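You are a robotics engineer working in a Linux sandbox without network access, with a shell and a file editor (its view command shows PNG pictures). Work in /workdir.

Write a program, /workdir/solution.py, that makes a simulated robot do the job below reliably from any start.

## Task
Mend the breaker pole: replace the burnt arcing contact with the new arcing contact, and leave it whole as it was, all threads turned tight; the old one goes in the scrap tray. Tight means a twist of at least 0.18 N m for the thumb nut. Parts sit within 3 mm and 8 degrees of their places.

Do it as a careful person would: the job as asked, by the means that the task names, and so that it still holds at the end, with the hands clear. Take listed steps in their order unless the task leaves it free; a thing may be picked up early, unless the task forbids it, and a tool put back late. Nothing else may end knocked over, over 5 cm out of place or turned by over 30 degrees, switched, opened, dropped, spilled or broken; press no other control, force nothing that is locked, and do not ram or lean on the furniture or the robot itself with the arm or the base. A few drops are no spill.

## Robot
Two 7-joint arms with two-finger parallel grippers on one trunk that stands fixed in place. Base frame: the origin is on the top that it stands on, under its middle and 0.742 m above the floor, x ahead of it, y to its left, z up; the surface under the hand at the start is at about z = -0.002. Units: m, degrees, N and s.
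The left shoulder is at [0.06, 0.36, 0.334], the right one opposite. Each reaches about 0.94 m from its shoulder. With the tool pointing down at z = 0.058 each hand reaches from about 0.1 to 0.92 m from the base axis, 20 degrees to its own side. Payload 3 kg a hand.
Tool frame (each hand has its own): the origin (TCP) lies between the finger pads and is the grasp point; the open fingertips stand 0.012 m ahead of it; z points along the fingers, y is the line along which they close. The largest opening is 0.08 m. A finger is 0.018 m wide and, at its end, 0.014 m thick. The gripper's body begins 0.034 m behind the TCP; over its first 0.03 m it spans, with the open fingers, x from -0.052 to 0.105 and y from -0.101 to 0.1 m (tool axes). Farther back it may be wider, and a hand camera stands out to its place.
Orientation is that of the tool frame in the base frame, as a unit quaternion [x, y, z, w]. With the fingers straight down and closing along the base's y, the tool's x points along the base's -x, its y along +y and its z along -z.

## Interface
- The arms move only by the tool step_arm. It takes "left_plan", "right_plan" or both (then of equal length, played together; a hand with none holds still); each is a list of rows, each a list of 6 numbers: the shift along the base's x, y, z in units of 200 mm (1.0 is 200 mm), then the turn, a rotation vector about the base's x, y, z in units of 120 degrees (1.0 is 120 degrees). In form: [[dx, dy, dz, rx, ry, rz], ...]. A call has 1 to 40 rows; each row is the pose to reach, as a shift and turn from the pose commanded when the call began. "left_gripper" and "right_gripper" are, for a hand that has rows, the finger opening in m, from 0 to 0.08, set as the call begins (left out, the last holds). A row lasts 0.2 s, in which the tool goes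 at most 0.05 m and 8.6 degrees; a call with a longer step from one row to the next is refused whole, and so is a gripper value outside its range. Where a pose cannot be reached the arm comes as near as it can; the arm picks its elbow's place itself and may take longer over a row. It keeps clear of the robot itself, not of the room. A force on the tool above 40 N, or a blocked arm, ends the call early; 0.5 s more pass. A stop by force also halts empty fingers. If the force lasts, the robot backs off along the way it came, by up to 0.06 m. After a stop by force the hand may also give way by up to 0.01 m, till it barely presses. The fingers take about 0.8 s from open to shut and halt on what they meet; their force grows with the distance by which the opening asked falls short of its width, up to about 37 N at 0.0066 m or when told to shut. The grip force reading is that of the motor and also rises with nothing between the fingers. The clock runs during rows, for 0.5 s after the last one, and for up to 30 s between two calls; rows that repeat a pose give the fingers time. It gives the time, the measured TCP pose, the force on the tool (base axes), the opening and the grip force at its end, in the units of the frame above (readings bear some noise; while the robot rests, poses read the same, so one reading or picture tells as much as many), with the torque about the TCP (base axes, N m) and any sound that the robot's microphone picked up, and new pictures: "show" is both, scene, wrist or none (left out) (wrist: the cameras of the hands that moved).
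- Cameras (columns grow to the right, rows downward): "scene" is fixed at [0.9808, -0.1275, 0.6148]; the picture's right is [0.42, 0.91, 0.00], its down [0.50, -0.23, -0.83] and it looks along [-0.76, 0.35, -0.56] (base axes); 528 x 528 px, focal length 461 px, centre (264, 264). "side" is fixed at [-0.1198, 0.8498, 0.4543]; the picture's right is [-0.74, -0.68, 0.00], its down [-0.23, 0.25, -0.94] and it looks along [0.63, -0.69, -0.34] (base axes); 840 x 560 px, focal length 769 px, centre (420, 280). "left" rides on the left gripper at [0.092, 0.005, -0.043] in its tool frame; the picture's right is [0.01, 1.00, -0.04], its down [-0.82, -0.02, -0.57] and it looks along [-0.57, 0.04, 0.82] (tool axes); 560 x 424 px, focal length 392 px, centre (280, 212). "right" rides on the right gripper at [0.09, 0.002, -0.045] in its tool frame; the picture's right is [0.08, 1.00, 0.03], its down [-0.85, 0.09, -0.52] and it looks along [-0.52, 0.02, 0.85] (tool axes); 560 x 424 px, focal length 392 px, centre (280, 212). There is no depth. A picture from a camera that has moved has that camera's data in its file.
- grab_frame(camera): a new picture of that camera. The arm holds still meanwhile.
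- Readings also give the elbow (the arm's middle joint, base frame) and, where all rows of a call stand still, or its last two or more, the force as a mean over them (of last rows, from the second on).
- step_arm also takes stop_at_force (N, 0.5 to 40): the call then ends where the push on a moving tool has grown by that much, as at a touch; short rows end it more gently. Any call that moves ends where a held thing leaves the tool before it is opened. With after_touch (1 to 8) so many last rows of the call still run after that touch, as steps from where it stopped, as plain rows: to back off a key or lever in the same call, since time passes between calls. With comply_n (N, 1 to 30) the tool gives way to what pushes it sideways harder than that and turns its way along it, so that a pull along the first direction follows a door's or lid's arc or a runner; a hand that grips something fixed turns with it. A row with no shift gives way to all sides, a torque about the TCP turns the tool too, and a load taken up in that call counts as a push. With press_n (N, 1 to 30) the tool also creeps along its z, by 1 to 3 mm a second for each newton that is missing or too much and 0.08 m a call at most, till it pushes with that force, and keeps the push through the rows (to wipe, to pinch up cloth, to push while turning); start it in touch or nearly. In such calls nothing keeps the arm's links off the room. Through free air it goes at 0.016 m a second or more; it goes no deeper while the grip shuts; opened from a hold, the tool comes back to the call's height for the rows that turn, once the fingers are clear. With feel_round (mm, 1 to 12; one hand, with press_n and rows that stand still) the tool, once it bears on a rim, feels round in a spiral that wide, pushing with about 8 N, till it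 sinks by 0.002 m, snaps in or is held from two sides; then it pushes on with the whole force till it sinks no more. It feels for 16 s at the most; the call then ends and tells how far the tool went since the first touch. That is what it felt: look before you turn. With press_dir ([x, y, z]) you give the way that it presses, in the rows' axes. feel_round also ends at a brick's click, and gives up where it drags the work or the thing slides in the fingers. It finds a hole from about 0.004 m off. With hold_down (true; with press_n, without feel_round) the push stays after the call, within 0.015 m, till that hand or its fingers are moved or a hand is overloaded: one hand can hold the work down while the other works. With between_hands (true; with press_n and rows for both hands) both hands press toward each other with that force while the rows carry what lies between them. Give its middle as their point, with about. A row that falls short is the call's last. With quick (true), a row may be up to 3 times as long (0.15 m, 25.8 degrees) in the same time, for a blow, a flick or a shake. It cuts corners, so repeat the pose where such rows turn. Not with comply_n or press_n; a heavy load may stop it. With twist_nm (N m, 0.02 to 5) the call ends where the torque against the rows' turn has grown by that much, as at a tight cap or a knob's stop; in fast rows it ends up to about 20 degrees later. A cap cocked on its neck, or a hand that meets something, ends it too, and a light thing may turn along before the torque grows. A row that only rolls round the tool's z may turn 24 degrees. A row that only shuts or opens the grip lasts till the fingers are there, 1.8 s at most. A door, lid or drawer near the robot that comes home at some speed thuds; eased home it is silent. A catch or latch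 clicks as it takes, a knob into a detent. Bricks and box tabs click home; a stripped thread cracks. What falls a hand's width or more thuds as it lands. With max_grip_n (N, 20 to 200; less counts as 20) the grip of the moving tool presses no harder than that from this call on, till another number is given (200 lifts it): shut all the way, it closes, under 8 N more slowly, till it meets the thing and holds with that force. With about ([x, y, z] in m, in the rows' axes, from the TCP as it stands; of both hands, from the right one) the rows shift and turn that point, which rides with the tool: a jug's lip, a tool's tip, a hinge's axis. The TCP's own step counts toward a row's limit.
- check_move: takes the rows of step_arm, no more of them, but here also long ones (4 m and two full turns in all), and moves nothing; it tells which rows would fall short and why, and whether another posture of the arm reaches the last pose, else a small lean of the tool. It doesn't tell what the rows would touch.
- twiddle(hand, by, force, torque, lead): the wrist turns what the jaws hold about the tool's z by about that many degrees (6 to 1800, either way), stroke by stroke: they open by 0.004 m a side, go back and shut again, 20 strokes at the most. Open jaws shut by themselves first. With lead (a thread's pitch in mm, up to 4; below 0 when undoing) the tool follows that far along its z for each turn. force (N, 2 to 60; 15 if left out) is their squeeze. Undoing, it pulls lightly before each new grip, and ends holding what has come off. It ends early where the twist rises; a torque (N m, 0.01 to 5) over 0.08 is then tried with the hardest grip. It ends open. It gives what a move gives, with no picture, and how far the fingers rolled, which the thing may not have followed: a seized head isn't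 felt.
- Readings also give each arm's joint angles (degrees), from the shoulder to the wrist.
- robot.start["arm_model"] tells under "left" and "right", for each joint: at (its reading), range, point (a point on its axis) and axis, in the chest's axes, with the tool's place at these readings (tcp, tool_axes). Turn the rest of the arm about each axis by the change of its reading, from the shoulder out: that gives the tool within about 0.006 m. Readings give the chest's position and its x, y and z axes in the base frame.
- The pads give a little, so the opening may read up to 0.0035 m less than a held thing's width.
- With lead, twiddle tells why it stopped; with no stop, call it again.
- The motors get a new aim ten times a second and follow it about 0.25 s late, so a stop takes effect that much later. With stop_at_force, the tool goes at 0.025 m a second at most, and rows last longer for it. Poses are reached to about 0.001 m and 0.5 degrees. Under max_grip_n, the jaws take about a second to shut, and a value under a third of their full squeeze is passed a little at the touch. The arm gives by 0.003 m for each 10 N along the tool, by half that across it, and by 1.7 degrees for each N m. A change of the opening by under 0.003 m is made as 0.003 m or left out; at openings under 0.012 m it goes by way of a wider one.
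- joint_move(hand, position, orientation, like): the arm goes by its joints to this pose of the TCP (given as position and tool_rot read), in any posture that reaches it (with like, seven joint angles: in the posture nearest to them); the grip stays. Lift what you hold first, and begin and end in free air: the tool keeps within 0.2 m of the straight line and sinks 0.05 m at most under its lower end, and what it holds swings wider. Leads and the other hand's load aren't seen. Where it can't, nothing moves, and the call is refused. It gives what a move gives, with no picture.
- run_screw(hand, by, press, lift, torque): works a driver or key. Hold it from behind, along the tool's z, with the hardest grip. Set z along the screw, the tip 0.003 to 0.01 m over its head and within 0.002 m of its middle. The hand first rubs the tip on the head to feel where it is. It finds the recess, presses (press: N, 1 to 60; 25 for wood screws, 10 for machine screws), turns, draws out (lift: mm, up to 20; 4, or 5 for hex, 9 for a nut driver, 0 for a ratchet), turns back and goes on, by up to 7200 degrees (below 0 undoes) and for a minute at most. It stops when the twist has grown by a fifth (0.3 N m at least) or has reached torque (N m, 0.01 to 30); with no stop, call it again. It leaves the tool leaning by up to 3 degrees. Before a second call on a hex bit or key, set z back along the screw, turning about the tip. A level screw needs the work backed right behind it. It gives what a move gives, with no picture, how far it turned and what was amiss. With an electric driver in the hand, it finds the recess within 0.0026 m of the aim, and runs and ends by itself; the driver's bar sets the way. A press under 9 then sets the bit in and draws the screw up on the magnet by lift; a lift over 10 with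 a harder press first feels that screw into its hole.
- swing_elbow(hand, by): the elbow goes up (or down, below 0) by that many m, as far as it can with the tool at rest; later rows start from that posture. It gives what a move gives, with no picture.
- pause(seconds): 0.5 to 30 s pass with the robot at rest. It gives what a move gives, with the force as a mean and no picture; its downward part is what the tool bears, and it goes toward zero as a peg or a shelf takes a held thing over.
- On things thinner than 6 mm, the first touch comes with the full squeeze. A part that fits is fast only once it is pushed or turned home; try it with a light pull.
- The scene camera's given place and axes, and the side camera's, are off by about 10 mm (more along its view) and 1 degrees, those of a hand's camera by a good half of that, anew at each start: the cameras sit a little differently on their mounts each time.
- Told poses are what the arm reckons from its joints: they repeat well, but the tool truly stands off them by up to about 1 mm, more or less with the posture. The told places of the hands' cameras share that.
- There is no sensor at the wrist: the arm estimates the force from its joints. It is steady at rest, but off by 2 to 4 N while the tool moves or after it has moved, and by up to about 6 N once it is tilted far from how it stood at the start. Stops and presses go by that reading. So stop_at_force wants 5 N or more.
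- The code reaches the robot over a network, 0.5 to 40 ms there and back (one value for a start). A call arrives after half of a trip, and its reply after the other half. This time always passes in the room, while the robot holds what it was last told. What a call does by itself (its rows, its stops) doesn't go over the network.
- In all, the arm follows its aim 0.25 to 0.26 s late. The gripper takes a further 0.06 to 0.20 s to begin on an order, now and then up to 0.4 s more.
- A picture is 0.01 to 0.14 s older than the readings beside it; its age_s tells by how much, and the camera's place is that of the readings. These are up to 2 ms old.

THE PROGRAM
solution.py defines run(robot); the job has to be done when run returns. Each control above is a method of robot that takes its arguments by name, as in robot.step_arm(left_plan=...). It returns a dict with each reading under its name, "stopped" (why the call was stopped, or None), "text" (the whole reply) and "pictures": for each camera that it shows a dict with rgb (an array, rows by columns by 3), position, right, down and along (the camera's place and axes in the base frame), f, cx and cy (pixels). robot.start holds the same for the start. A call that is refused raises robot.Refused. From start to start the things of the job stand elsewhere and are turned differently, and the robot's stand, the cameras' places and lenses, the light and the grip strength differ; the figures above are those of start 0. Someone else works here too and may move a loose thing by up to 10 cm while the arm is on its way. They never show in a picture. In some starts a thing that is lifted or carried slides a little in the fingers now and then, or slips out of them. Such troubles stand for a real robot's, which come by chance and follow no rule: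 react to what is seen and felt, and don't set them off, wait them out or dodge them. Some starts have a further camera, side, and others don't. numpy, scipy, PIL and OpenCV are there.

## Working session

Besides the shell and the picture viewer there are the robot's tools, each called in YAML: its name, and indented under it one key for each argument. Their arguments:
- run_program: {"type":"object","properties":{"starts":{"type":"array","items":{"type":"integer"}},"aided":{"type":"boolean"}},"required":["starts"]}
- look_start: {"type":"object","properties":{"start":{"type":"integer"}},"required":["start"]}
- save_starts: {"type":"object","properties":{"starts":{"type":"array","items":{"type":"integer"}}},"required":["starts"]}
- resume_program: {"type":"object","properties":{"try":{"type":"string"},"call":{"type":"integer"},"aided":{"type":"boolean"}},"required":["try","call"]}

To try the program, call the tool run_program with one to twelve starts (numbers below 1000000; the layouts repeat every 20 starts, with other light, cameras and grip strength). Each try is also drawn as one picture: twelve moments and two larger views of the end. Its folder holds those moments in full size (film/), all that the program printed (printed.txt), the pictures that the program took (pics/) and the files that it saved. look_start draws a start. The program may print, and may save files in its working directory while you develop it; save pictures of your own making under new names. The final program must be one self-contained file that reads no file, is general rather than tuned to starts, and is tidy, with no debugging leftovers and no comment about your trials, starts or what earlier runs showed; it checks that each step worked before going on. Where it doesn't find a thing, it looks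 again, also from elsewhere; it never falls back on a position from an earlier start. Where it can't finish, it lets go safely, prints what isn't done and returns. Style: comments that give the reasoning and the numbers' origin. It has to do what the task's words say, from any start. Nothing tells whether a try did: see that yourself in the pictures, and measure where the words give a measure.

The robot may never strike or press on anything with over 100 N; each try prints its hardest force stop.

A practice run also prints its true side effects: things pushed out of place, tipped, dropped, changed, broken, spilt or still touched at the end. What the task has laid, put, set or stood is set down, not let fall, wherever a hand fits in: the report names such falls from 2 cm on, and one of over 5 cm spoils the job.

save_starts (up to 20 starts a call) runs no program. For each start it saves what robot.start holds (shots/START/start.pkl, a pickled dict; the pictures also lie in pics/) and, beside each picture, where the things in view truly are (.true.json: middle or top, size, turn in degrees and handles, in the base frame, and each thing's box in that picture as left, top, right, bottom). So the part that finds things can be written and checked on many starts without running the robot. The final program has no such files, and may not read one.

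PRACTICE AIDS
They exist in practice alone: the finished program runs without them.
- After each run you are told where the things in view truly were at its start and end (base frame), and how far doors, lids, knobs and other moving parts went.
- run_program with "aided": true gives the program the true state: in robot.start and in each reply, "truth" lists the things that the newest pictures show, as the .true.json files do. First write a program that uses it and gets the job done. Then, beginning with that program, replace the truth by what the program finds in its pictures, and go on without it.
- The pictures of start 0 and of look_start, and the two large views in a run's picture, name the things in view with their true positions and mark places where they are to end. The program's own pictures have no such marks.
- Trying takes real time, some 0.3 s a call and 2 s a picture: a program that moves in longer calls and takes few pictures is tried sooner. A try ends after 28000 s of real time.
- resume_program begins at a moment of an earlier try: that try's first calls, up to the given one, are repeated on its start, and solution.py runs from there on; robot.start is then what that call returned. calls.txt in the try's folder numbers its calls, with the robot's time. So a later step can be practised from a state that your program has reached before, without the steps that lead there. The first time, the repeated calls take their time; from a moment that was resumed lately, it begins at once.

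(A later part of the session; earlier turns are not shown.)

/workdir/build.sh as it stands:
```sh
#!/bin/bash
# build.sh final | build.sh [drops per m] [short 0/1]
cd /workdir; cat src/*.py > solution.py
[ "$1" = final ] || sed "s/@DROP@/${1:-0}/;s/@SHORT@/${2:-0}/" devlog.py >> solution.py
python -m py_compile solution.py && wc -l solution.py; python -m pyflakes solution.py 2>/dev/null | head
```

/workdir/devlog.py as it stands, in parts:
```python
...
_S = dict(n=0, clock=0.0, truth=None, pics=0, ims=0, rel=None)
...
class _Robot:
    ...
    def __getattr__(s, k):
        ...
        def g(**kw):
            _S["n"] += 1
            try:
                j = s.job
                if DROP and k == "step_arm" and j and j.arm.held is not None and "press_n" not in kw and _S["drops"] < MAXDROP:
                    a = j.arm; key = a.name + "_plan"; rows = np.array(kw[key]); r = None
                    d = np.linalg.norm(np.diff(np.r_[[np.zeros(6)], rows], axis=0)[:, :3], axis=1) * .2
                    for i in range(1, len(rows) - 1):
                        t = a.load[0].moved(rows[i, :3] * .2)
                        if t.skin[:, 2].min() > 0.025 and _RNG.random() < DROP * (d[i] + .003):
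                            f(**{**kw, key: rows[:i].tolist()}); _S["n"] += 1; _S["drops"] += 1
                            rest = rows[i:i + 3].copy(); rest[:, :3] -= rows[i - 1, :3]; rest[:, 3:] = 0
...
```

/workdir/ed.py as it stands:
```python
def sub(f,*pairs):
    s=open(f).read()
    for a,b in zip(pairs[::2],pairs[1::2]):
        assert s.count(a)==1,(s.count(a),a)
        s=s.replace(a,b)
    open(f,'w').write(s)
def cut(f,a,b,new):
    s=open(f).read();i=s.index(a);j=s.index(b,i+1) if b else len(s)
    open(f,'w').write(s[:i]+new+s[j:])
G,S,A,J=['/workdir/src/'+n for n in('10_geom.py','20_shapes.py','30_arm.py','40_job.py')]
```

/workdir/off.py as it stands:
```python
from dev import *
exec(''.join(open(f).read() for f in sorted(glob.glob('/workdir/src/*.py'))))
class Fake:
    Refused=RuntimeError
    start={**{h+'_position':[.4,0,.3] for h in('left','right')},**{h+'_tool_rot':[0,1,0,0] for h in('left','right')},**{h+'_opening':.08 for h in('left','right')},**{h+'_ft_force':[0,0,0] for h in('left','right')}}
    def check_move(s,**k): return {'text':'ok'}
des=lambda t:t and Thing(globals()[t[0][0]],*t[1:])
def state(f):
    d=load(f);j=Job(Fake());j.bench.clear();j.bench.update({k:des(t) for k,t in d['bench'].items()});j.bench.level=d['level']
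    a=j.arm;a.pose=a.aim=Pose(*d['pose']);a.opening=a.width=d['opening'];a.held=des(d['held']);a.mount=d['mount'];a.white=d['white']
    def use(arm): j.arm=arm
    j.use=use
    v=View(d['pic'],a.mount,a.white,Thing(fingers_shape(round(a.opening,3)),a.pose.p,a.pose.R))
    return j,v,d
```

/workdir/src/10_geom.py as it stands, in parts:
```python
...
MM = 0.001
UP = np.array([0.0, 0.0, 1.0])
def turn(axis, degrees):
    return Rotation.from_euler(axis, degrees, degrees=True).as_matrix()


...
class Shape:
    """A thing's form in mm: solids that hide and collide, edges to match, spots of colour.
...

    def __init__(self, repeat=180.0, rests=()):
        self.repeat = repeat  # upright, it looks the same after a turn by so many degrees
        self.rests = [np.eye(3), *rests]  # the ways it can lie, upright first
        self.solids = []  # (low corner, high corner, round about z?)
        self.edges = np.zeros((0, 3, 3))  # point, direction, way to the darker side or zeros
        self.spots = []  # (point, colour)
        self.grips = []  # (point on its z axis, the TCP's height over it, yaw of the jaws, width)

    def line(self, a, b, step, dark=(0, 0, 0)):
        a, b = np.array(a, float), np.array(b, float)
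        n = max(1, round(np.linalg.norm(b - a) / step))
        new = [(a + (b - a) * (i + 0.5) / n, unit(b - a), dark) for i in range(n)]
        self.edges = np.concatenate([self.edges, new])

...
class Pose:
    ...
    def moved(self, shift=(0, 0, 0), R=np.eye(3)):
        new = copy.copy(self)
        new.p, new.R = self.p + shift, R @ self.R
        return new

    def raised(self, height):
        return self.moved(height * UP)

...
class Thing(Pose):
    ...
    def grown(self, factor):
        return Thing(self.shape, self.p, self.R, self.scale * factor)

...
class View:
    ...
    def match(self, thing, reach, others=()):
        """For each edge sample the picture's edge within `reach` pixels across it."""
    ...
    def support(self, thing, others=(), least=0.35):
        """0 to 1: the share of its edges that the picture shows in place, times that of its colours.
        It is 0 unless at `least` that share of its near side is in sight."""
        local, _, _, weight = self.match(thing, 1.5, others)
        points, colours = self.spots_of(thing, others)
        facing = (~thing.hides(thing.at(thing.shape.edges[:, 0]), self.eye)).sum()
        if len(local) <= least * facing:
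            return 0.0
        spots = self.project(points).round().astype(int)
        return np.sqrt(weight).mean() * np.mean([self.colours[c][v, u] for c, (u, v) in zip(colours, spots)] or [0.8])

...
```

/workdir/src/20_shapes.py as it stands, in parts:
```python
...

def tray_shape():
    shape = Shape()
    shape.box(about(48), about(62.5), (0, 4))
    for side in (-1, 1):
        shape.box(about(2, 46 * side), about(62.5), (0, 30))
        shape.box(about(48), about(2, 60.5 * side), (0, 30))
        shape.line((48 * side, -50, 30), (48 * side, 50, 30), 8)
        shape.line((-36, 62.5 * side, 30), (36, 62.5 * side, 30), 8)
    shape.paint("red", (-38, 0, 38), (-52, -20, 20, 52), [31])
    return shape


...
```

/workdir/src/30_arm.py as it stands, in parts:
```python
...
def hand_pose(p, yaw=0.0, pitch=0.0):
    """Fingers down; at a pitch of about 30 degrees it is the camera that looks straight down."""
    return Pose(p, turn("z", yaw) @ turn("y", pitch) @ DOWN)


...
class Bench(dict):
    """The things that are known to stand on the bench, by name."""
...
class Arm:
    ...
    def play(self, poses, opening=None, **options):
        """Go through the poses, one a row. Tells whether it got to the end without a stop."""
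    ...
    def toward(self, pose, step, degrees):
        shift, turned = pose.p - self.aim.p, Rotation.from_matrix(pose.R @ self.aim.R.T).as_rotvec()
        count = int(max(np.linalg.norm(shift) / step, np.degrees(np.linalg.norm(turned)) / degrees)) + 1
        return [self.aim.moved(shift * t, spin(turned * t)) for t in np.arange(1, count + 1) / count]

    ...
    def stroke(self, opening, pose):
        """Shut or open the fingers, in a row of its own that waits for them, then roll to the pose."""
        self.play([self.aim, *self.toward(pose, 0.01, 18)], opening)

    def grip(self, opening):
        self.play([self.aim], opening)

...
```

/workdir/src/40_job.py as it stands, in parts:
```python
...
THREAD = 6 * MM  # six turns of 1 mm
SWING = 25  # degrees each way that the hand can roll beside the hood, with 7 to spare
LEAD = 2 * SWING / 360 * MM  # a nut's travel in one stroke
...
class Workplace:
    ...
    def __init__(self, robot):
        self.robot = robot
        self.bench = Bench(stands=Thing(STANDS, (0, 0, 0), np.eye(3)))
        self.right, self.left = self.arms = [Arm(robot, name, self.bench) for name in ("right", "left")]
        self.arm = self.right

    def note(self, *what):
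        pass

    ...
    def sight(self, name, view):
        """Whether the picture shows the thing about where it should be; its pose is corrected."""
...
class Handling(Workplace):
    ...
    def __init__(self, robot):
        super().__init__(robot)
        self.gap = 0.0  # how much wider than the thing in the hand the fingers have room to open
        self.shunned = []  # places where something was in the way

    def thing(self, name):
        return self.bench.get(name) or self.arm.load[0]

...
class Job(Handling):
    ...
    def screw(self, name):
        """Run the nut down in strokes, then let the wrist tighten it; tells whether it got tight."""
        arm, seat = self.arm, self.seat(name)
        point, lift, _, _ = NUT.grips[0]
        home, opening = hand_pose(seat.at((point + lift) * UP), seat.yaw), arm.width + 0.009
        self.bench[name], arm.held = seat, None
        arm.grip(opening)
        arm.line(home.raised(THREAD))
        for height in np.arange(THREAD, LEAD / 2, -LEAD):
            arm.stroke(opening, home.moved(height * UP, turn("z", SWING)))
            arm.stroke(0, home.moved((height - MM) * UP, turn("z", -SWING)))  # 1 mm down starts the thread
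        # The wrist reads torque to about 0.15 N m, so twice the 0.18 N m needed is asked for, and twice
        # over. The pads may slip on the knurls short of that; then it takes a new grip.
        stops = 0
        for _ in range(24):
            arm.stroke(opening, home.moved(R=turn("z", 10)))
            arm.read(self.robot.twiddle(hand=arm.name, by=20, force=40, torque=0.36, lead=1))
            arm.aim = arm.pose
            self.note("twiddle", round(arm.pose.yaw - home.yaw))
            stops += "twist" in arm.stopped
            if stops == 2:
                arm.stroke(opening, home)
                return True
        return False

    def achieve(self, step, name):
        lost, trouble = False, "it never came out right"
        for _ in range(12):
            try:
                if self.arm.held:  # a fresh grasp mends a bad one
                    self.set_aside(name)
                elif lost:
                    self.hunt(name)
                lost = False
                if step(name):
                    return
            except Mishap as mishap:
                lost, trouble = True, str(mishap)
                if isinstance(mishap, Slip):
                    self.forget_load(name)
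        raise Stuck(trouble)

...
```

run_program:
  starts: [10,0,3,5,8,13]
  aided: true

```text
start 10: the program ran to its end; ended at 244 s after 130 calls; force stops 0; side effects: none; picture: runs/016_start10/film.png
truly, at the start (base frame, m): arcing contact middle [0.133, 0.054, 0.021], turned 46.0 degrees; arc hood middle [0.285, 0.085, 0.075], turned -87.0 degrees; thumb nut middle [0.282, 0.149, 0.061], turned 9.0 degrees; thumb nut middle [0.288, 0.021, 0.06], turned -32.0 degrees; pole scrap top [0.333, -0.171, 0.002], turned -89.0 degrees; leaflet middle [0.517, 0.11, 0.122], turned -85.0 degrees; scrap tray middle [0.333, -0.171, 0.013], turned -89.0 degrees
truly, at the end (base frame, m): arcing contact middle [0.133, 0.054, 0.021], turned 46.0 degrees; arc hood middle [0.285, 0.085, 0.075], turned -87.0 degrees; thumb nut middle [0.282, 0.149, 0.061], turned 9.0 degrees; thumb nut middle [0.288, 0.021, 0.059], turned -89.0 degrees; pole scrap top [0.333, -0.171, 0.002], turned -89.0 degrees; scrap tray middle [0.333, -0.171, 0.013], turned -89.0 degrees; leaflet middle [0.517, 0.11, 0.122], turned -85.0 degrees
grip 44.7 21/12/9 5/13 19/24/12 8/16 18/13/10 19/13 12/8/12 23/18 13/19/28S19 14/14 26/24/23S0 25/7 15/28/16S0 16/1 6/19/11S0 10/3 10/24/4S0 7/-1 28/45/18S0 17/5
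0.2:28/10/18S0 0.25:22/9/11S0 0.3:15/13/16S0 0.35:14/7/3S0 0.4:15/16/2S3 0.5:10/41/27
15:1 15:1 15:1 25:1 25:2 25:1 60:2S 60:2S 60:2S
undo 1 -12 0 -10 8 20 6 -5 -23 -38 -16 -10 -21 -15

start 0: the program ran to its end; ended at 213 s after 130 calls; force stops 0; side effects: none; picture: runs/016_start0/film.png
truly, at the start (base frame, m): arcing contact middle [0.266, 0.347, 0.022], turned 10.0 degrees; arc hood middle [0.341, 0.145, 0.079], turned -88.0 degrees; thumb nut middle [0.339, 0.212, 0.062], turned -88.0 degrees; thumb nut middle [0.344, 0.077, 0.062], turned -88.0 degrees; pole scrap top [0.372, -0.115, 0.002], turned -105.0 degrees; leaflet middle [0.625, 0.045, 0.124], turned -80.0 degrees; scrap tray middle [0.372, -0.115, 0.013], turned -105.0 degrees
truly, at the end (base frame, m): arcing contact middle [0.266, 0.347, 0.022], turned 10.0 degrees; arc hood middle [0.341, 0.145, 0.079], turned -88.0 degrees; thumb nut middle [0.339, 0.212, 0.062], turned -88.0 degrees; thumb nut middle [0.344, 0.077, 0.062], turned -113.0 degrees; pole scrap top [0.372, -0.115, 0.002], turned -105.0 degrees; scrap tray middle [0.372, -0.115, 0.013], turned -105.0 degrees; leaflet middle [0.625, 0.045, 0.124], turned -80.0 degrees
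grip 36.8 -4/-9/8S2 -1/29 3/2/-22S4 11/28 -4/9/1S6 5/32 11/6/-2S6 5/30 10/9/-24S5 11/44 2/1/-21S6 -3/31 11/21/-15S7 0/37 11/15/-8S8 15/35 0/-5/-27S6 -6/33 3/4/-9S7 7/29
0.2:9/-31/-3S7 0.25:2/-25/12S2 0.3:-3/-3/18S6 0.35:1/-11/7S8 0.4:-2/-2/6S8 0.5:2/22/13S9
15:1 15:1 15:1 25:1 25:1 25:1 60:2S 60:1 60:2S
undo -3 -2 -8 -16 -33 -37 -34 -32 -20 -20 -12 -3 -1 -16

start 3: the program ran to its end; ended at 212 s after 126 calls; force stops 0; side effects: none; picture: runs/016_start3/film.png
truly, at the start (base frame, m): arcing contact middle [0.334, 0.329, 0.016], turned -150.0 degrees; arc hood middle [0.358, 0.011, 0.073], turned -94.0 degrees; thumb nut middle [0.362, 0.078, 0.057], turned -94.0 degrees; thumb nut middle [0.354, -0.056, 0.057], turned -94.0 degrees; pole scrap top [0.348, -0.266, -0.004], turned -83.0 degrees; leaflet middle [0.626, -0.086, 0.122], turned -88.0 degrees; scrap tray middle [0.348, -0.266, 0.008], turned -83.0 degrees
truly, at the end (base frame, m): arcing contact middle [0.334, 0.329, 0.016], turned -150.0 degrees; arc hood middle [0.358, 0.011, 0.073], turned -94.0 degrees; thumb nut middle [0.362, 0.078, 0.057], turned -94.0 degrees; thumb nut middle [0.354, -0.056, 0.057], turned -116.0 degrees; pole scrap top [0.348, -0.266, -0.004], turned -83.0 degrees; scrap tray middle [0.348, -0.266, 0.008], turned -83.0 degrees; leaflet middle [0.626, -0.086, 0.122], turned -88.0 degrees
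grip 29.7 0/10/-10S22 -3/3 10/10/-6S1 -6/17 0/-2/-12S1 2/17 0/-4/2S1 2/19 3/8/0S3 4/18 -13/-12/-11S2 1/14 8/5/-26S1 -5/30 0/7/-20S1 2/8 1/2/-10S2 -1/4 -4/0/8S2 -5/13
0.2:-10/-17/-4S1 0.25:7/-14/3S2 0.3:11/-12/7S3 0.35:19/6/8S5 0.4:-11/-17/0S3 0.5:-14/1/5S5
15:1 15:1 15:1 25:1 25:1 25:2S 60:2S 60:1 60:1
undo 0 -3 -11 -16 -22 -34 -41 -39 -40 -26 -34 -32 -13 -2

start 5: the program ran to its end; ended at 255 s after 127 calls; force stops 0; side effects: none; picture: runs/016_start5/film.png
truly, at the start (base frame, m): arcing contact middle [0.344, 0.299, 0.02], turned 63.0 degrees; arc hood middle [0.337, 0.021, 0.078], turned -93.0 degrees; thumb nut middle [0.341, 0.089, 0.062], turned -15.0 degrees; thumb nut middle [0.334, -0.047, 0.061], turned 67.0 degrees; pole scrap top [0.327, -0.252, 0.0], turned -109.0 degrees; leaflet middle [0.588, 0.045, 0.123], turned -96.0 degrees; scrap tray middle [0.327, -0.252, 0.012], turned -109.0 degrees
truly, at the end (base frame, m): arcing contact middle [0.344, 0.299, 0.02], turned 63.0 degrees; arc hood middle [0.337, 0.021, 0.078], turned -93.0 degrees; thumb nut middle [0.341, 0.089, 0.062], turned -15.0 degrees; thumb nut middle [0.334, -0.047, 0.061], turned -107.0 degrees; pole scrap top [0.327, -0.252, 0.0], turned -109.0 degrees; scrap tray middle [0.327, -0.252, 0.012], turned -109.0 degrees; leaflet middle [0.588, 0.045, 0.123], turned -96.0 degrees
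grip 37.0 10/10/15 -6/0 17/12/2 6/7 7/-8/-6S0 -5/7 -16/-5/-9S0 -15/0 15/-3/0S1 0/-13 7/14/16S0 27/8 3/17/-13S0 -5/2 5/15/-3S0 -2/8 -10/-5/11S0 -19/3 21/18/5S0 3/27
0.2:16/-10/-1S0 0.25:5/14/7S0 0.3:19/18/17S0 0.35:21/0/-2S0 0.4:14/-5/-2S0 0.5:7/18/11S0
15:1 15:2 15:1 25:2 25:2S 25:2 60:2S 60:2S 60:2S
undo -15 -33 -22 -11 -7 12 -28 -27 -47 -46 -31 -35 -40 -16

start 8: the program ran to its end; ended at 216 s after 130 calls; force stops 0; side effects: none; picture: runs/016_start8/film.png
truly, at the start (base frame, m): arcing contact middle [0.331, 0.168, 0.023], turned 102.0 degrees; arc hood middle [0.363, -0.014, 0.084], turned -95.0 degrees; thumb nut middle [0.369, 0.057, 0.066], turned -95.0 degrees; thumb nut middle [0.357, -0.085, 0.067], turned 114.0 degrees; pole scrap top [0.352, -0.288, 0.002], turned -83.0 degrees; leaflet middle [0.631, -0.055, 0.137], turned -107.0 degrees; scrap tray middle [0.352, -0.288, 0.013], turned -83.0 degrees
truly, at the end (base frame, m): arcing contact middle [0.331, 0.168, 0.023], turned 102.0 degrees; arc hood middle [0.363, -0.014, 0.084], turned -95.0 degrees; thumb nut middle [0.369, 0.057, 0.066], turned -95.0 degrees; thumb nut middle [0.357, -0.086, 0.066], turned -118.0 degrees; pole scrap top [0.352, -0.288, 0.002], turned -83.0 degrees; scrap tray middle [0.352, -0.288, 0.013], turned -83.0 degrees; leaflet middle [0.631, -0.055, 0.137], turned -107.0 degrees
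grip 38.7 -15/-9/-8 3/7 -12/-14/7S20 11/7 -5/-4/-25S49 -6/10 2/4/-25S2 -5/9 -14/-16/-17S1 3/13 -3/-6/-19S2 -11/27 -11/-7/2S2 2/-1 -8/4/-33S2 -8/28 12/-4/-17S4 -3/17 8/9/-18S3 -13/6
0.2:-15/-36/-11S1 0.25:-3/-15/9S2 0.3:-1/-3/3S4 0.35:2/0/14S3 0.4:-12/-2/10S4 0.5:4/3/18
15:1 15:1 15:1 25:1 25:1 25:1 60:1 60:1 60:1
undo 13 -4 -1 6 -16 -31 -48 -37 -12 -17 -22 -1 2 6

start 13: the program ran to its end; ended at 236 s after 127 calls; force stops 0; side effects: none; picture: runs/016_start13/film.png
truly, at the start (base frame, m): arcing contact middle [0.279, 0.113, 0.021], turned 60.0 degrees; arc hood middle [0.353, 0.013, 0.076], turned -94.0 degrees; thumb nut middle [0.358, 0.076, 0.061], turned -13.0 degrees; thumb nut middle [0.348, -0.051, 0.061], turned 98.0 degrees; pole scrap top [0.345, -0.242, 0.002], turned -90.0 degrees; leaflet middle [0.537, 0.074, 0.139], turned -97.0 degrees; scrap tray middle [0.345, -0.242, 0.014], turned -90.0 degrees
truly, at the end (base frame, m): arcing contact middle [0.279, 0.113, 0.021], turned 60.0 degrees; arc hood middle [0.353, 0.013, 0.076], turned -94.0 degrees; thumb nut middle [0.358, 0.076, 0.061], turned -13.0 degrees; thumb nut middle [0.348, -0.051, 0.06], turned -95.0 degrees; pole scrap top [0.345, -0.242, 0.002], turned -90.0 degrees; scrap tray middle [0.345, -0.242, 0.014], turned -90.0 degrees; leaflet middle [0.537, 0.074, 0.139], turned -97.0 degrees
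grip 41.7 -6/-5/11 -10/1 4/5/1 1/-6 5/4/-15 4/2 -1/1/13 -8/-16 -6/-3/10 -1/3 -22/-21/5S25 4/37 12/9/-16S17 23/0 -2/9/8S0 -3/-8 11/26/-8S0 2/-16 -6/4/3S0 -1/-9
0.2:-13/-31/-20S0 0.25:-15/-16/-7S0 0.3:-2/-11/-1S0 0.35:10/7/1S0 0.4:11/25/10 0.5:17/14/0
15:1 15:1 15:1 25:1 25:1 25:1 60:2S 60:2S 60:2S
undo 9 -2 -7 -3 -2 8 -4 -16 -36 -35 -35 -22 -17 -22
```

```bash
cd /workdir && sed -n 36,50p runs/016_start10/calls.txt | cut -c1-250; echo; sed -n 36,44p runs/016_start0/calls.txt | cut -c1-250; ls runs/016_start10
```

```text
36 60.7 s step_arm
37 62.4 s step_arm
38 63.3 s step_arm
39 67.2 s step_arm
40 68.9 s step_arm
41 70.5 s step_arm
42 72.0 s step_arm
43 73.1 s step_arm
44 75.3 s step_arm
45 76.6 s step_arm
46 78.9 s step_arm
47 81.2 s step_arm
48 82.3 s step_arm
49 83.2 s step_arm
50 84.3 s step_arm

36 50.5 s step_arm
37 52.1 s step_arm
38 53.0 s step_arm
39 54.1 s step_arm
40 55.2 s step_arm
41 56.8 s step_arm
42 58.3 s step_arm
43 59.2 s step_arm
44 60.2 s step_arm
calls.txt
film
film.png
pics
printed.txt
solution.py
```

```bash
cd /workdir && cat src/10_geom.py src/20_shapes.py src/30_arm.py > solution.py; cat >> solution.py <<'EOF'
def run(robot):
    a=Arm(robot,"right",Bench())
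    last={}
    rd=a.read
    home=hand_pose((.288,.021,a.pose.p[2]),93)
    def read(r):
        rd(r); last.update(r)
        ex = " | ".join(l for l in r["text"].split("\n") if l and not l.startswith(("left_", "right_", "chest", "clock", "truth", "stops so far")))
        print(r["clock"],((a.pose.p-home.p)*1e3).round(1),round(a.pose.yaw-93,1),r["right_opening"],r["right_grip_force"],a.force,r["right_wrist_torque"][2],ex[:170])
    a.read=read
    op=.0335
    for k in range(2):
        h=home
        a.stroke(op,h.moved(R=turn("z",25)))
        a.stroke(0,h.moved(R=turn("z",-25)))
        a.stroke(op,h.moved(R=turn("z",25)))
        a.grip(0); ok=a.play(a.toward(h.moved(R=turn("z",-25)),.01,4),twist_nm=.3)
    a.grip(op); a.line(a.aim.raised(.05))
EOF
```

```text
(no output)
```

resume_program:
  try: "016_start10"
  call: 44

```text
start 10: the program ran to its end; ended at 89 s after 12 calls; force stops 0; side effects: none; picture: runs/017_start10/film.png
truly, at the start (base frame, m): arcing contact middle [0.133, 0.054, 0.021], turned 46.0 degrees; arc hood middle [0.285, 0.085, 0.075], turned -87.0 degrees; thumb nut middle [0.282, 0.149, 0.061], turned 9.0 degrees; thumb nut middle [0.288, 0.021, 0.06], turned -32.0 degrees; pole scrap top [0.333, -0.171, 0.002], turned -89.0 degrees; leaflet middle [0.517, 0.11, 0.122], turned -85.0 degrees; scrap tray middle [0.333, -0.171, 0.013], turned -89.0 degrees
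truly, at the end (base frame, m): arcing contact middle [0.133, 0.054, 0.021], turned 46.0 degrees; arc hood middle [0.285, 0.085, 0.075], turned -87.0 degrees; thumb nut middle [0.282, 0.149, 0.061], turned 9.0 degrees; thumb nut middle [0.288, 0.021, 0.059], turned -101.0 degrees; pole scrap top [0.333, -0.171, 0.002], turned -89.0 degrees; scrap tray middle [0.333, -0.171, 0.013], turned -89.0 degrees; leaflet middle [0.517, 0.11, 0.122], turned -85.0 degrees
76.6 [ 0.5 -0.1 -0.1] 25.5 0.034 0.1 [-1.2  0.7  1.3] 0.15 right joints allow a turn about the tool's z of: [220.0, -190.0]
78.2 [ 0.5  0.2 -0.5] -25.2 0.024 44.4 [ 1.2  2.3 -0.8] 0.11 right joints allow a turn about the tool's z of: [170.0, -240.0]
79.7 [ 0.4  0.  -0.6] 25.4 0.034 0.1 [-0.5  2.4  0. ] 0.08 right joints allow a turn about the tool's z of: [220.0, -190.0]
80.8 [ 0.3  0.  -0.6] 25.4 0.024 45.4 [-0.3  2.6  0.9] 0.08 right joints allow a turn about the tool's z of: [220.0, -190.0]
81.7 [ 0.3  0.1 -0.6] 23.7 0.0243 45.0 [-1.1  0.6  1.8] 0.03 right joints allow a turn about the tool's z of: [220.0, -200.0] | stopped in row 2 (right hand): the torque grew by the amount asked; the commanded pose is now the measu
82.8 [0.2 0.  0.2] 25.2 0.0332 0.1 [ 1.4 -0.2  1.4] -0.04 right joints allow a turn about the tool's z of: [220.0, -190.0]
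84.3 [0.3 0.  0. ] -25.2 0.024 45.4 [ 1.6 -0.1  0.4] 0.08 right joints allow a turn about the tool's z of: [170.0, -240.0]
85.9 [-0.5 -0.1 -0.1] 25.4 0.034 0.1 [-0.5  1.2  0.6] 0.11 right joints allow a turn about the tool's z of: [220.0, -190.0]
86.8 [-0.1  0.2  0. ] 25.5 0.024 45.0 [1.3 3.2 1.2] 0.12 right joints allow a turn about the tool's z of: [220.0, -190.0]
87.6 [0.  0.1 0. ] 25.2 0.024 45.1 [ 0.6 -0.1  1.8] 0.14 right joints allow a turn about the tool's z of: [220.0, -190.0] | stopped in row 2 (right hand): the torque grew by the amount asked; the commanded pose is now the measu
88.5 [-0.1  0.1  0. ] 25.2 0.034 0.1 [-0.8  0.3  1.8] 0.14 right joints allow a turn about the tool's z of: [220.0, -190.0]
89.5 [-0.1  0.2 50. ] 25.2 0.034 0.1 [0.  0.8 0.3] 0.19 right joints allow a turn about the tool's z of: [170.0, -190.0]
```

```bash
cd /workdir && python - <<'EOF'
from ed import *
cut(J,'        for height in np.arange(THREAD, LEAD / 2','    def achieve','''        stops = 0
        for stroke in range(75):
            height = max(THREAD - stroke * LEAD, 0)
            end = home.moved((height - MM) * UP, turn("z", -SWING))  # a push of 1 mm starts the thread
            arm.stroke(opening, home.moved(height * UP, turn("z", SWING)))
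            if stops == 3:
                return True
            if height > 0:
                arm.stroke(0, end)
            else:
                # The torque reading wanders by 0.1 N m, so 0.3 is asked for the 0.18 needed, three strokes
                # running. Each stroke is finished all the same: the pads then slip, at 0.4 to 0.6 N m.
                arm.grip(0)
                stops = 0 if arm.play(arm.toward(end, MM, 5), twist_nm=0.3) else stops + 1
                if stops:
                    arm.line(end)
                self.note("twist", stroke, stops)
        return False

''')
sub(J,'"""Run the nut down in strokes, then let the wrist tighten it; tells whether it got tight."""','"""Run the nut down in strokes; tells whether it got tight."""')
sub(S,'''        shape.line((48 * side, -50, 30), (48 * side, 50, 30), 8)
        shape.line((-36, 62.5 * side, 30), (36, 62.5 * side, 30), 8)
''','''        for x, y in ((48, 62.5), (45, 59.5)):  # the rim's outer and inner edge
            shape.line((x * side, -50, 30), (x * side, 50, 30), 9)
            shape.line((-36, y * side, 30), (36, y * side, 30), 9)
''')
sub('devlog.py','''            _S["n"] += 1
            try:''','''            _S["n"] += 1
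            if _S["clock"] > 2500: raise TimeoutError("dev cutoff")
            try:''')
EOF
cat > t8.py <<'EOF'
from off import *
for f in sorted(glob.glob('runs/01[35]_start*/*tray.pkl')):
    j,v,d=state(f);out=[]
    for g in (.95,1,1.05):
        j.bench['tray']=des(d['thing']).grown(g)
        j.note=lambda *a:out.append((round(a[2],2),round(a[3].scale/j.bench['pole'].scale,3)))
        j.sight('tray',v)
    print(f[5:],*['%.2f/%.3f'%o for o in out])
EOF
python t8.py
```

```text
013_start0/21_tray.pkl 0.74/0.950 0.78/0.986 0.68/1.037
013_start1/21_tray.pkl 0.72/0.850 0.65/0.902 0.62/0.926
013_start10/21_tray.pkl 0.51/0.968 0.66/1.021 0.64/1.075
013_start13/21_tray.pkl 0.59/0.997 0.57/1.060 0.64/1.089
013_start16/21_tray.pkl 0.69/0.916 0.88/0.972 0.61/0.991
013_start3/21_tray.pkl 0.78/0.911 0.77/0.975 0.60/1.009
013_start4/21_tray.pkl 0.71/0.934 0.63/1.002 0.62/1.034
013_start5/21_tray.pkl 0.59/0.924 0.64/0.976 0.57/1.015
013_start6/21_tray.pkl 0.67/0.930 0.67/0.972 0.49/1.011
013_start7/21_tray.pkl 0.65/0.891 0.58/0.960 0.68/0.992
015_start10/22_tray.pkl 0.72/1.004 0.68/1.049 0.64/1.070
015_start10/24_tray.pkl 0.69/0.986 0.85/1.038 0.68/1.076
015_start10/26_tray.pkl 0.59/0.988 0.62/1.030 0.73/1.083
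015_start10/27_tray.pkl 0.61/1.000 0.90/1.031 0.82/1.078
015_start10/28_tray.pkl 0.78/0.968 0.89/1.030 0.92/1.072
015_start10/29_tray.pkl 0.68/0.973 0.68/1.047 0.78/1.070
```

```bash
cd /workdir && python - <<'EOF'
from ed import *
sub(S,'''        for x, y in ((48, 62.5), (45, 59.5)):  # the rim's outer and inner edge
            shape.line((x * side, -50, 30), (x * side, 50, 30), 9)
            shape.line((-36, y * side, 30), (36, y * side, 30), 9)
''','''        shape.line((48 * side, -50, 30), (48 * side, 50, 30), 8)
        shape.line((-36, 62.5 * side, 30), (36, 62.5 * side, 30), 8)
''','''def tray_shape():
    shape = Shape()''','''def tray_shape():
    shape = Shape(slack=5)  # its rim is rounded, and nothing else is this red''')
sub(G,'def __init__(self, repeat=180.0, rests=()):','def __init__(self, repeat=180.0, rests=(), slack=1.5):',
'''        self.solids = []  # (low''','''        self.slack = slack  # pixels by which an edge may be off and still count as seen
        self.solids = []  # (low''',
'self.match(thing, 1.5, others)','self.match(thing, thing.shape.slack, others)')
EOF
python t8.py; ./build.sh 0 0
```

```text
013_start0/21_tray.pkl 0.99/0.933 1.00/0.986 0.87/1.043
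013_start1/21_tray.pkl 0.96/0.848 0.99/0.895 0.86/0.924
013_start10/21_tray.pkl 0.89/0.952 0.92/1.008 0.98/1.061
013_start13/21_tray.pkl 0.84/0.976 0.94/1.040 0.90/1.083
013_start16/21_tray.pkl 0.75/0.912 1.00/0.967 1.00/0.984
013_start3/21_tray.pkl 1.00/0.935 1.00/0.969 0.87/1.016
013_start4/21_tray.pkl 0.87/0.940 0.99/0.994 0.73/1.041
013_start5/21_tray.pkl 0.99/0.950 0.99/0.975 0.76/1.030
013_start6/21_tray.pkl 0.92/0.929 1.00/0.970 0.80/1.029
013_start7/21_tray.pkl 0.86/0.919 1.00/0.954 0.82/0.992
015_start10/22_tray.pkl 0.99/0.980 1.00/1.033 0.99/1.064
015_start10/24_tray.pkl 1.00/0.984 0.97/1.036 1.00/1.065
015_start10/26_tray.pkl 0.96/0.986 1.00/1.034 0.99/1.063
015_start10/27_tray.pkl 1.00/0.983 1.00/1.034 0.98/1.066
015_start10/28_tray.pkl 0.97/0.984 1.00/1.029 0.91/1.072
015_start10/29_tray.pkl 0.99/1.007 1.00/1.033 0.91/1.065
1526 solution.py
```

run_program:
  starts: [2,4,5,6,7,8,9,11,12,13,16,17]
  aided: true

```text
start 2: the program ran to its end; ended at 1295 s after 818 calls; force stops 0; side effects: none; picture: runs/018_start2/film.png
truly, at the start (base frame, m): arcing contact middle [0.327, 0.151, 0.013], turned 95.0 degrees; arc hood middle [0.269, -0.043, 0.069], turned -96.0 degrees; thumb nut middle [0.276, 0.023, 0.053], turned -5.0 degrees; thumb nut middle [0.263, -0.108, 0.054], turned -124.0 degrees; pole scrap top [0.275, -0.296, -0.006], turned -92.0 degrees; leaflet middle [0.537, -0.103, 0.13], turned -102.0 degrees
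truly, at the end (base frame, m): arcing contact middle [0.318, 0.176, -0.003], turned 152.0 degrees; arc hood middle [0.321, 0.329, 0.021], turned -96.0 degrees; contact keeper middle [0.411, 0.18, -0.003], turned -96.0 degrees; thumb nut middle [0.41, 0.09, -0.002], turned 90.0 degrees; thumb nut middle [0.23, 0.149, -0.002], turned 47.0 degrees; burnt arcing contact middle [0.284, -0.297, 0.017], turned -92.0 degrees; pole scrap top [0.275, -0.296, -0.006], turned -92.0 degrees
Stopped: it slipped out of the fingers. Not done: put on the new contact; put on the keeper; put on the hood; put on the right nut; put on the left nut
calls 818 clock 1295 pics 90 real 1341 cpu 172

start 4: the program ran to its end; ended at 1137 s after 714 calls; force stops 0; side effects: none; picture: runs/018_start4/film.png
truly, at the start (base frame, m): arcing contact middle [0.209, 0.163, 0.015], turned -78.0 degrees; arc hood middle [0.37, 0.065, 0.074], turned -85.0 degrees; thumb nut middle [0.364, 0.133, 0.059], turned -176.0 degrees; thumb nut middle [0.376, -0.004, 0.057], turned -85.0 degrees; pole scrap top [0.442, -0.185, -0.005], turned -98.0 degrees; leaflet middle [0.569, 0.179, 0.118], turned -66.0 degrees; scrap tray middle [0.442, -0.185, 0.007], turned -98.0 degrees
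truly, at the end (base frame, m): arcing contact middle [0.37, 0.065, 0.052], turned -85.0 degrees; arc hood middle [0.37, 0.064, 0.074], turned -85.0 degrees; thumb nut middle [0.364, 0.133, 0.057], turned -68.0 degrees; thumb nut middle [0.376, -0.004, 0.057], turned -88.0 degrees; burnt arcing contact middle [0.441, -0.185, 0.019], turned 81.0 degrees; pole scrap top [0.442, -0.185, -0.005], turned -98.0 degrees
calls 714 clock 1137 pics 50 real 1231 cpu 64

start 5: the program ran to its end; ended at 1109 s after 674 calls; force stops 0; side effects: none; picture: runs/018_start5/film.png
truly, at the start (base frame, m): arcing contact middle [0.344, 0.299, 0.02], turned 63.0 degrees; arc hood middle [0.337, 0.021, 0.078], turned -93.0 degrees; thumb nut middle [0.341, 0.089, 0.062], turned -15.0 degrees; thumb nut middle [0.334, -0.047, 0.061], turned 67.0 degrees; pole scrap top [0.327, -0.252, 0.0], turned -109.0 degrees; leaflet middle [0.588, 0.045, 0.123], turned -96.0 degrees; scrap tray middle [0.327, -0.252, 0.012], turned -109.0 degrees
truly, at the end (base frame, m): arcing contact middle [0.337, 0.021, 0.056], turned 87.0 degrees; arc hood middle [0.338, 0.021, 0.078], turned -93.0 degrees; thumb nut middle [0.341, 0.089, 0.061], turned -91.0 degrees; thumb nut middle [0.334, -0.047, 0.061], turned -11.0 degrees; burnt arcing contact middle [0.329, -0.252, 0.024], turned -110.0 degrees; pole scrap top [0.327, -0.252, 0.0], turned -109.0 degrees
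calls 674 clock 1109 pics 46 real 1203 cpu 64

start 6: the program ran to its end; ended at 1236 s after 736 calls; force stops 0; side effects: none; picture: runs/018_start6/film.png
truly, at the start (base frame, m): arcing contact middle [0.359, 0.158, 0.016], turned -137.0 degrees; arc hood middle [0.261, 0.009, 0.076], turned -94.0 degrees; thumb nut middle [0.265, 0.079, 0.059], turned 45.0 degrees; thumb nut middle [0.256, -0.062, 0.059], turned 104.0 degrees; pole scrap top [0.293, -0.25, -0.005], turned -105.0 degrees; leaflet middle [0.493, 0.076, 0.124], turned -93.0 degrees; scrap tray middle [0.293, -0.25, 0.007], turned -105.0 degrees
truly, at the end (base frame, m): arcing contact middle [0.26, 0.009, 0.054], turned 86.0 degrees; arc hood middle [0.261, 0.009, 0.076], turned -94.0 degrees; thumb nut middle [0.265, 0.079, 0.059], turned -107.0 degrees; thumb nut middle [0.256, -0.062, 0.059], turned -34.0 degrees; burnt arcing contact middle [0.293, -0.249, 0.02], turned -105.0 degrees; pole scrap top [0.293, -0.25, -0.005], turned -105.0 degrees
calls 736 clock 1236 pics 53 real 1334 cpu 79

start 7: the program ran to its end; ended at 1182 s after 702 calls; force stops 0; side effects: none; picture: runs/018_start7/film.png
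truly, at the start (base frame, m): arcing contact middle [0.236, 0.318, 0.017], turned 118.0 degrees; arc hood middle [0.298, -0.019, 0.074], turned -88.0 degrees; thumb nut middle [0.296, 0.048, 0.058], turned -88.0 degrees; thumb nut middle [0.301, -0.087, 0.058], turned -135.0 degrees; pole scrap top [0.353, -0.281, -0.003], turned -100.0 degrees; leaflet middle [0.554, 0.059, 0.12], turned -104.0 degrees; scrap tray middle [0.353, -0.281, 0.008], turned -100.0 degrees
truly, at the end (base frame, m): arcing contact middle [0.298, -0.019, 0.053], turned 92.0 degrees; arc hood middle [0.299, -0.019, 0.074], turned -88.0 degrees; thumb nut middle [0.296, 0.048, 0.058], turned -111.0 degrees; thumb nut middle [0.301, -0.087, 0.058], turned -87.0 degrees; burnt arcing contact middle [0.359, -0.281, 0.021], turned -99.0 degrees; pole scrap top [0.353, -0.281, -0.003], turned -100.0 degrees
calls 702 clock 1182 pics 49 real 1262 cpu 70

start 8: the program ran to its end; ended at 1654 s after 964 calls; force stops 0; side effects: none; picture: runs/018_start8/film.png
truly, at the start (base frame, m): arcing contact middle [0.331, 0.168, 0.023], turned 102.0 degrees; arc hood middle [0.363, -0.014, 0.084], turned -95.0 degrees; thumb nut middle [0.369, 0.057, 0.066], turned -95.0 degrees; thumb nut middle [0.357, -0.085, 0.067], turned 114.0 degrees; pole scrap top [0.352, -0.288, 0.002], turned -83.0 degrees; leaflet middle [0.631, -0.055, 0.137], turned -107.0 degrees; scrap tray middle [0.352, -0.288, 0.013], turned -83.0 degrees
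truly, at the end (base frame, m): arcing contact middle [0.363, -0.015, 0.061], turned 85.0 degrees; arc hood middle [0.363, -0.014, 0.084], turned 85.0 degrees; thumb nut middle [0.369, 0.057, 0.066], turned -86.0 degrees; thumb nut middle [0.357, -0.085, 0.066], turned -67.0 degrees; burnt arcing contact middle [0.354, -0.287, 0.027], turned -83.0 degrees; pole scrap top [0.352, -0.288, 0.002], turned -83.0 degrees
calls 964 clock 1654 pics 72 real 1777 cpu 225

start 9: the program ran to its end; ended at 1314 s after 788 calls; force stops 0; side effects: none; picture: runs/018_start9/film.png
truly, at the start (base frame, m): arcing contact middle [0.273, 0.198, 0.024], turned 60.0 degrees; arc hood middle [0.311, 0.066, 0.085], turned -84.0 degrees; thumb nut middle [0.303, 0.138, 0.067], turned -84.0 degrees; thumb nut middle [0.319, -0.005, 0.067], turned -84.0 degrees; pole scrap top [0.364, -0.225, 0.002], turned -74.0 degrees; leaflet middle [0.568, 0.024, 0.136], turned -88.0 degrees
truly, at the end (base frame, m): arcing contact middle [0.311, 0.066, 0.062], turned 97.0 degrees; arc hood middle [0.311, 0.066, 0.085], turned -83.0 degrees; thumb nut middle [0.303, 0.138, 0.067], turned -102.0 degrees; thumb nut middle [0.319, -0.005, 0.067], turned -40.0 degrees; burnt arcing contact middle [0.373, -0.221, 0.028], turned -75.0 degrees; pole scrap top [0.364, -0.225, 0.002], turned -74.0 degrees
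calls 788 clock 1314 pics 56 real 1411 cpu 95

start 11: the program ran to its end; ended at 1215 s after 740 calls; force stops 0; side effects: none; picture: runs/018_start11/film.png
truly, at the start (base frame, m): arcing contact middle [0.297, 0.087, 0.017], turned -149.0 degrees; arc hood middle [0.357, -0.043, 0.075], turned -89.0 degrees; thumb nut middle [0.356, 0.024, 0.059], turned 75.0 degrees; thumb nut middle [0.358, -0.111, 0.059], turned 103.0 degrees; pole scrap top [0.403, -0.287, -0.003], turned -78.0 degrees; leaflet middle [0.603, 0.095, 0.129], turned -83.0 degrees; scrap tray middle [0.403, -0.287, 0.008], turned -78.0 degrees
truly, at the end (base frame, m): arcing contact middle [0.358, -0.043, 0.053], turned -89.0 degrees; arc hood middle [0.357, -0.044, 0.075], turned -89.0 degrees; thumb nut middle [0.356, 0.024, 0.058], turned -94.0 degrees; thumb nut middle [0.358, -0.111, 0.058], turned -54.0 degrees; burnt arcing contact middle [0.404, -0.287, 0.021], turned -78.0 degrees; pole scrap top [0.403, -0.287, -0.003], turned -78.0 degrees
calls 740 clock 1215 pics 50 real 1290 cpu 68

start 12: the program ran to its end; ended at 1172 s after 725 calls; force stops 0; side effects: none; picture: runs/018_start12/film.png
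truly, at the start (base frame, m): arcing contact middle [0.34, 0.353, 0.02], turned -152.0 degrees; arc hood middle [0.372, 0.161, 0.076], turned -86.0 degrees; thumb nut middle [0.367, 0.227, 0.06], turned -86.0 degrees; thumb nut middle [0.377, 0.096, 0.061], turned -59.0 degrees; pole scrap top [0.429, -0.113, 0.001], turned -67.0 degrees; scrap tray middle [0.429, -0.113, 0.012], turned -67.0 degrees; leaflet middle [0.627, 0.249, 0.13], turned -73.0 degrees
truly, at the end (base frame, m): arcing contact middle [0.372, 0.162, 0.055], turned 95.0 degrees; arc hood middle [0.371, 0.161, 0.076], turned -86.0 degrees; thumb nut middle [0.367, 0.227, 0.06], turned -97.0 degrees; thumb nut middle [0.377, 0.096, 0.06], turned -84.0 degrees; burnt arcing contact middle [0.428, -0.116, 0.024], turned -71.0 degrees; pole scrap top [0.429, -0.113, 0.001], turned -67.0 degrees
calls 725 clock 1172 pics 50 real 1252 cpu 67

start 13: the program ran to its end; ended at 1134 s after 689 calls; force stops 0; side effects: none; picture: runs/018_start13/film.png
truly, at the start (base frame, m): arcing contact middle [0.279, 0.113, 0.021], turned 60.0 degrees; arc hood middle [0.353, 0.013, 0.076], turned -94.0 degrees; thumb nut middle [0.358, 0.076, 0.061], turned -13.0 degrees; thumb nut middle [0.348, -0.051, 0.061], turned 98.0 degrees; pole scrap top [0.345, -0.242, 0.002], turned -90.0 degrees; leaflet middle [0.537, 0.074, 0.139], turned -97.0 degrees; scrap tray middle [0.345, -0.242, 0.014], turned -90.0 degrees
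truly, at the end (base frame, m): arcing contact middle [0.354, 0.013, 0.055], turned 86.0 degrees; arc hood middle [0.353, 0.013, 0.076], turned -94.0 degrees; thumb nut middle [0.358, 0.076, 0.06], turned -81.0 degrees; thumb nut middle [0.348, -0.051, 0.06], turned -2.0 degrees; burnt arcing contact middle [0.344, -0.243, 0.025], turned -89.0 degrees; pole scrap top [0.345, -0.242, 0.002], turned -90.0 degrees
calls 689 clock 1134 pics 47 real 1221 cpu 59

start 16: the program ran to its end; ended at 1130 s after 699 calls; force stops 0; side effects: none; picture: runs/018_start16/film.png
truly, at the start (base frame, m): arcing contact middle [0.467, 0.236, 0.015], turned 161.0 degrees; arc hood middle [0.37, 0.181, 0.074], turned -85.0 degrees; thumb nut middle [0.364, 0.249, 0.058], turned -53.0 degrees; thumb nut middle [0.376, 0.113, 0.057], turned 157.0 degrees; pole scrap top [0.33, 0.016, -0.005], turned -35.0 degrees; leaflet middle [0.64, 0.146, 0.13], turned -91.0 degrees; scrap tray middle [0.33, 0.016, 0.006], turned -35.0 degrees
truly, at the end (base frame, m): arcing contact middle [0.37, 0.182, 0.052], turned 95.0 degrees; arc hood middle [0.37, 0.182, 0.074], turned -85.0 degrees; thumb nut middle [0.364, 0.249, 0.057], turned -95.0 degrees; thumb nut middle [0.376, 0.113, 0.057], turned -87.0 degrees; burnt arcing contact middle [0.328, 0.016, 0.019], turned -83.0 degrees; pole scrap top [0.33, 0.016, -0.005], turned -35.0 degrees
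calls 699 clock 1130 pics 52 real 1230 cpu 75

start 17: the program ran to its end; ended at 1467 s after 916 calls; force stops 0; side effects: none; picture: runs/018_start17/film.png
truly, at the start (base frame, m): arcing contact middle [0.238, 0.348, 0.013], turned -102.0 degrees; arc hood middle [0.37, 0.1, 0.069], turned -84.0 degrees; thumb nut middle [0.363, 0.165, 0.053], turned 157.0 degrees; thumb nut middle [0.376, 0.035, 0.054], turned 38.0 degrees; pole scrap top [0.432, -0.154, -0.006], turned -93.0 degrees; leaflet middle [0.594, 0.21, 0.13], turned -103.0 degrees; scrap tray middle [0.432, -0.154, 0.005], turned -93.0 degrees
truly, at the end (base frame, m): arcing contact middle [0.321, 0.297, -0.003], turned -158.0 degrees; arc hood middle [0.26, 0.15, 0.021], turned -84.0 degrees; contact keeper middle [0.29, -0.06, -0.003], turned -84.0 degrees; thumb nut middle [0.411, 0.33, -0.002], turned -60.0 degrees; thumb nut middle [0.23, 0.03, -0.002], turned -72.0 degrees; burnt arcing contact middle [0.43, -0.156, 0.017], turned -93.0 degrees; pole scrap top [0.432, -0.154, -0.006], turned -93.0 degrees
Stopped: it slipped out of the fingers. Not done: put on the new contact; put on the keeper; put on the hood; put on the right nut; put on the left nut
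calls 916 clock 1467 pics 101 real 1529 cpu 224
```

```bash
cd /workdir && for s in 4 5 6 7 8 9 11 12 13 16; do echo -n "$s: "; grep "strokes \|twist [0-9]* [123]" runs/018_start$s/log.txt | cut -d']' -f2 | tr -d '\n' | sed 's/ twist//g; s/strokes/S/g'; echo; done; for s in 2 4 5 6 7 8 9 11 12 13 16 17; do echo "== $s"; grep "!!\|missed\|>> hunt" runs/018_start$s/log.txt | cut -c1-70 | tr '\n' ';' | cut -c1-700; echo; done
```

```text
4:  S 31 S 43 44 1 45 2 46 3 44 1 45 2 46 3
5:  S 27 S 33 44 1 45 2 46 3 44 1 45 2 46 3
6:  S 37 S 37 44 1 45 2 46 3 44 1 45 2 46 3
7:  S 40 S 34 44 1 45 2 46 3 44 1 45 2 46 3
8:  S 52 S 48 52 1 53 2 54 3 52 1 53 2 54 3
9:  S 38 S 39 44 1 45 2 46 3 44 1 45 2 46 3
11:  S 36 S 36 47 1 48 2 49 3 47 1 48 2 49 3
12:  S 40 S 32 44 1 45 2 46 3 44 1 45 2 46 3
13:  S 35 S 33 44 1 45 2 46 3 44 1 45 2 46 3
16:  S 28 S 31 44 1 45 2 46 3 44 1 45 2 46 3
== 2
[355 604] !! Slip it slipped out of the fingers;[356 605] >> hunt new contact;[399 676] >> hunt new contact;[435 730] >> hunt new contact;[477 793] >> hunt new contact;[518 853] >> hunt new contact;[559 913] >> hunt new contact;[597 970] >> hunt new contact;[637 1029] >> hunt new contact;[677 1087] >> hunt new contact;[716 1146] >> hunt new contact;[756 1205] >> hunt new contact;[797 1264] >> hunt new contact;

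== 4
[343 569] >> hunt tray;

== 5
[357 609] missed [ 0.03  0.34 14.23];

== 6
[364 634] !! Mishap it isn't where it was;[364 634] >> hunt new contact;[457 786] >> hunt hood;

== 7
[45 77] >> hunt new contact;[396 685] missed [ 0.44  0.37 11.88];

== 8
[348 597] !! Slip it slipped out of the fingers;[349 598] >> hunt hood;[372 631] !! Mishap it isn't where it was;[372 631] >> hunt keeper;[409 705] !! Mishap the hands can't get at it;[409 705] >> hunt keeper;[425 744] !! Mishap the hands can't get at it;[425 744] >> hunt keeper;[449 821] !! Mishap it isn't where it was;[449 821] >> hunt keeper;[477 845] !! Mishap the hands can't get at it;[477 845] >> hunt keeper;[557 1002] !! Mishap it isn't where it was;[557 1002] >> hunt new contact;[674 1182] missed [ 0.26 -0.13  8.04];

== 9
[304 530] !! Slip it slipped out of the fingers;[305 531] >> hunt hood;[351 617] >> hunt hood;[436 739] missed [-0.14 -0.52 13.68];[463 782] missed [ 0.3  -0.34  3.08];[465 793] !! Mishap it didn't go into its seat;

== 11
[583 970] !! Mishap the fingers didn't close on it;[583 970] >> hunt left nut;[620 1020] missed [ 0.19 -0.25  9.82];

== 12
[445 724] !! Slip it slipped out of the fingers;[446 726] >> hunt right nut;

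== 13

== 16
[347 575] >> hunt new contact;[419 691] >> hunt hood;

== 17
[47 76] >> hunt new contact;[456 788] !! Slip it slipped out of the fingers;[457 789] >> hunt new contact;[498 851] >> hunt new contact;[535 907] >> hunt new contact;[576 967] >> hunt new contact;[617 1026] >> hunt new contact;[656 1084] >> hunt new contact;[697 1144] >> hunt new contact;[737 1202] >> hunt new contact;[774 1258] >> hunt new contact;[814 1316] >> hunt new contact;[854 1374] >> hunt new contact;[895 1433] >> hunt new contact;
```

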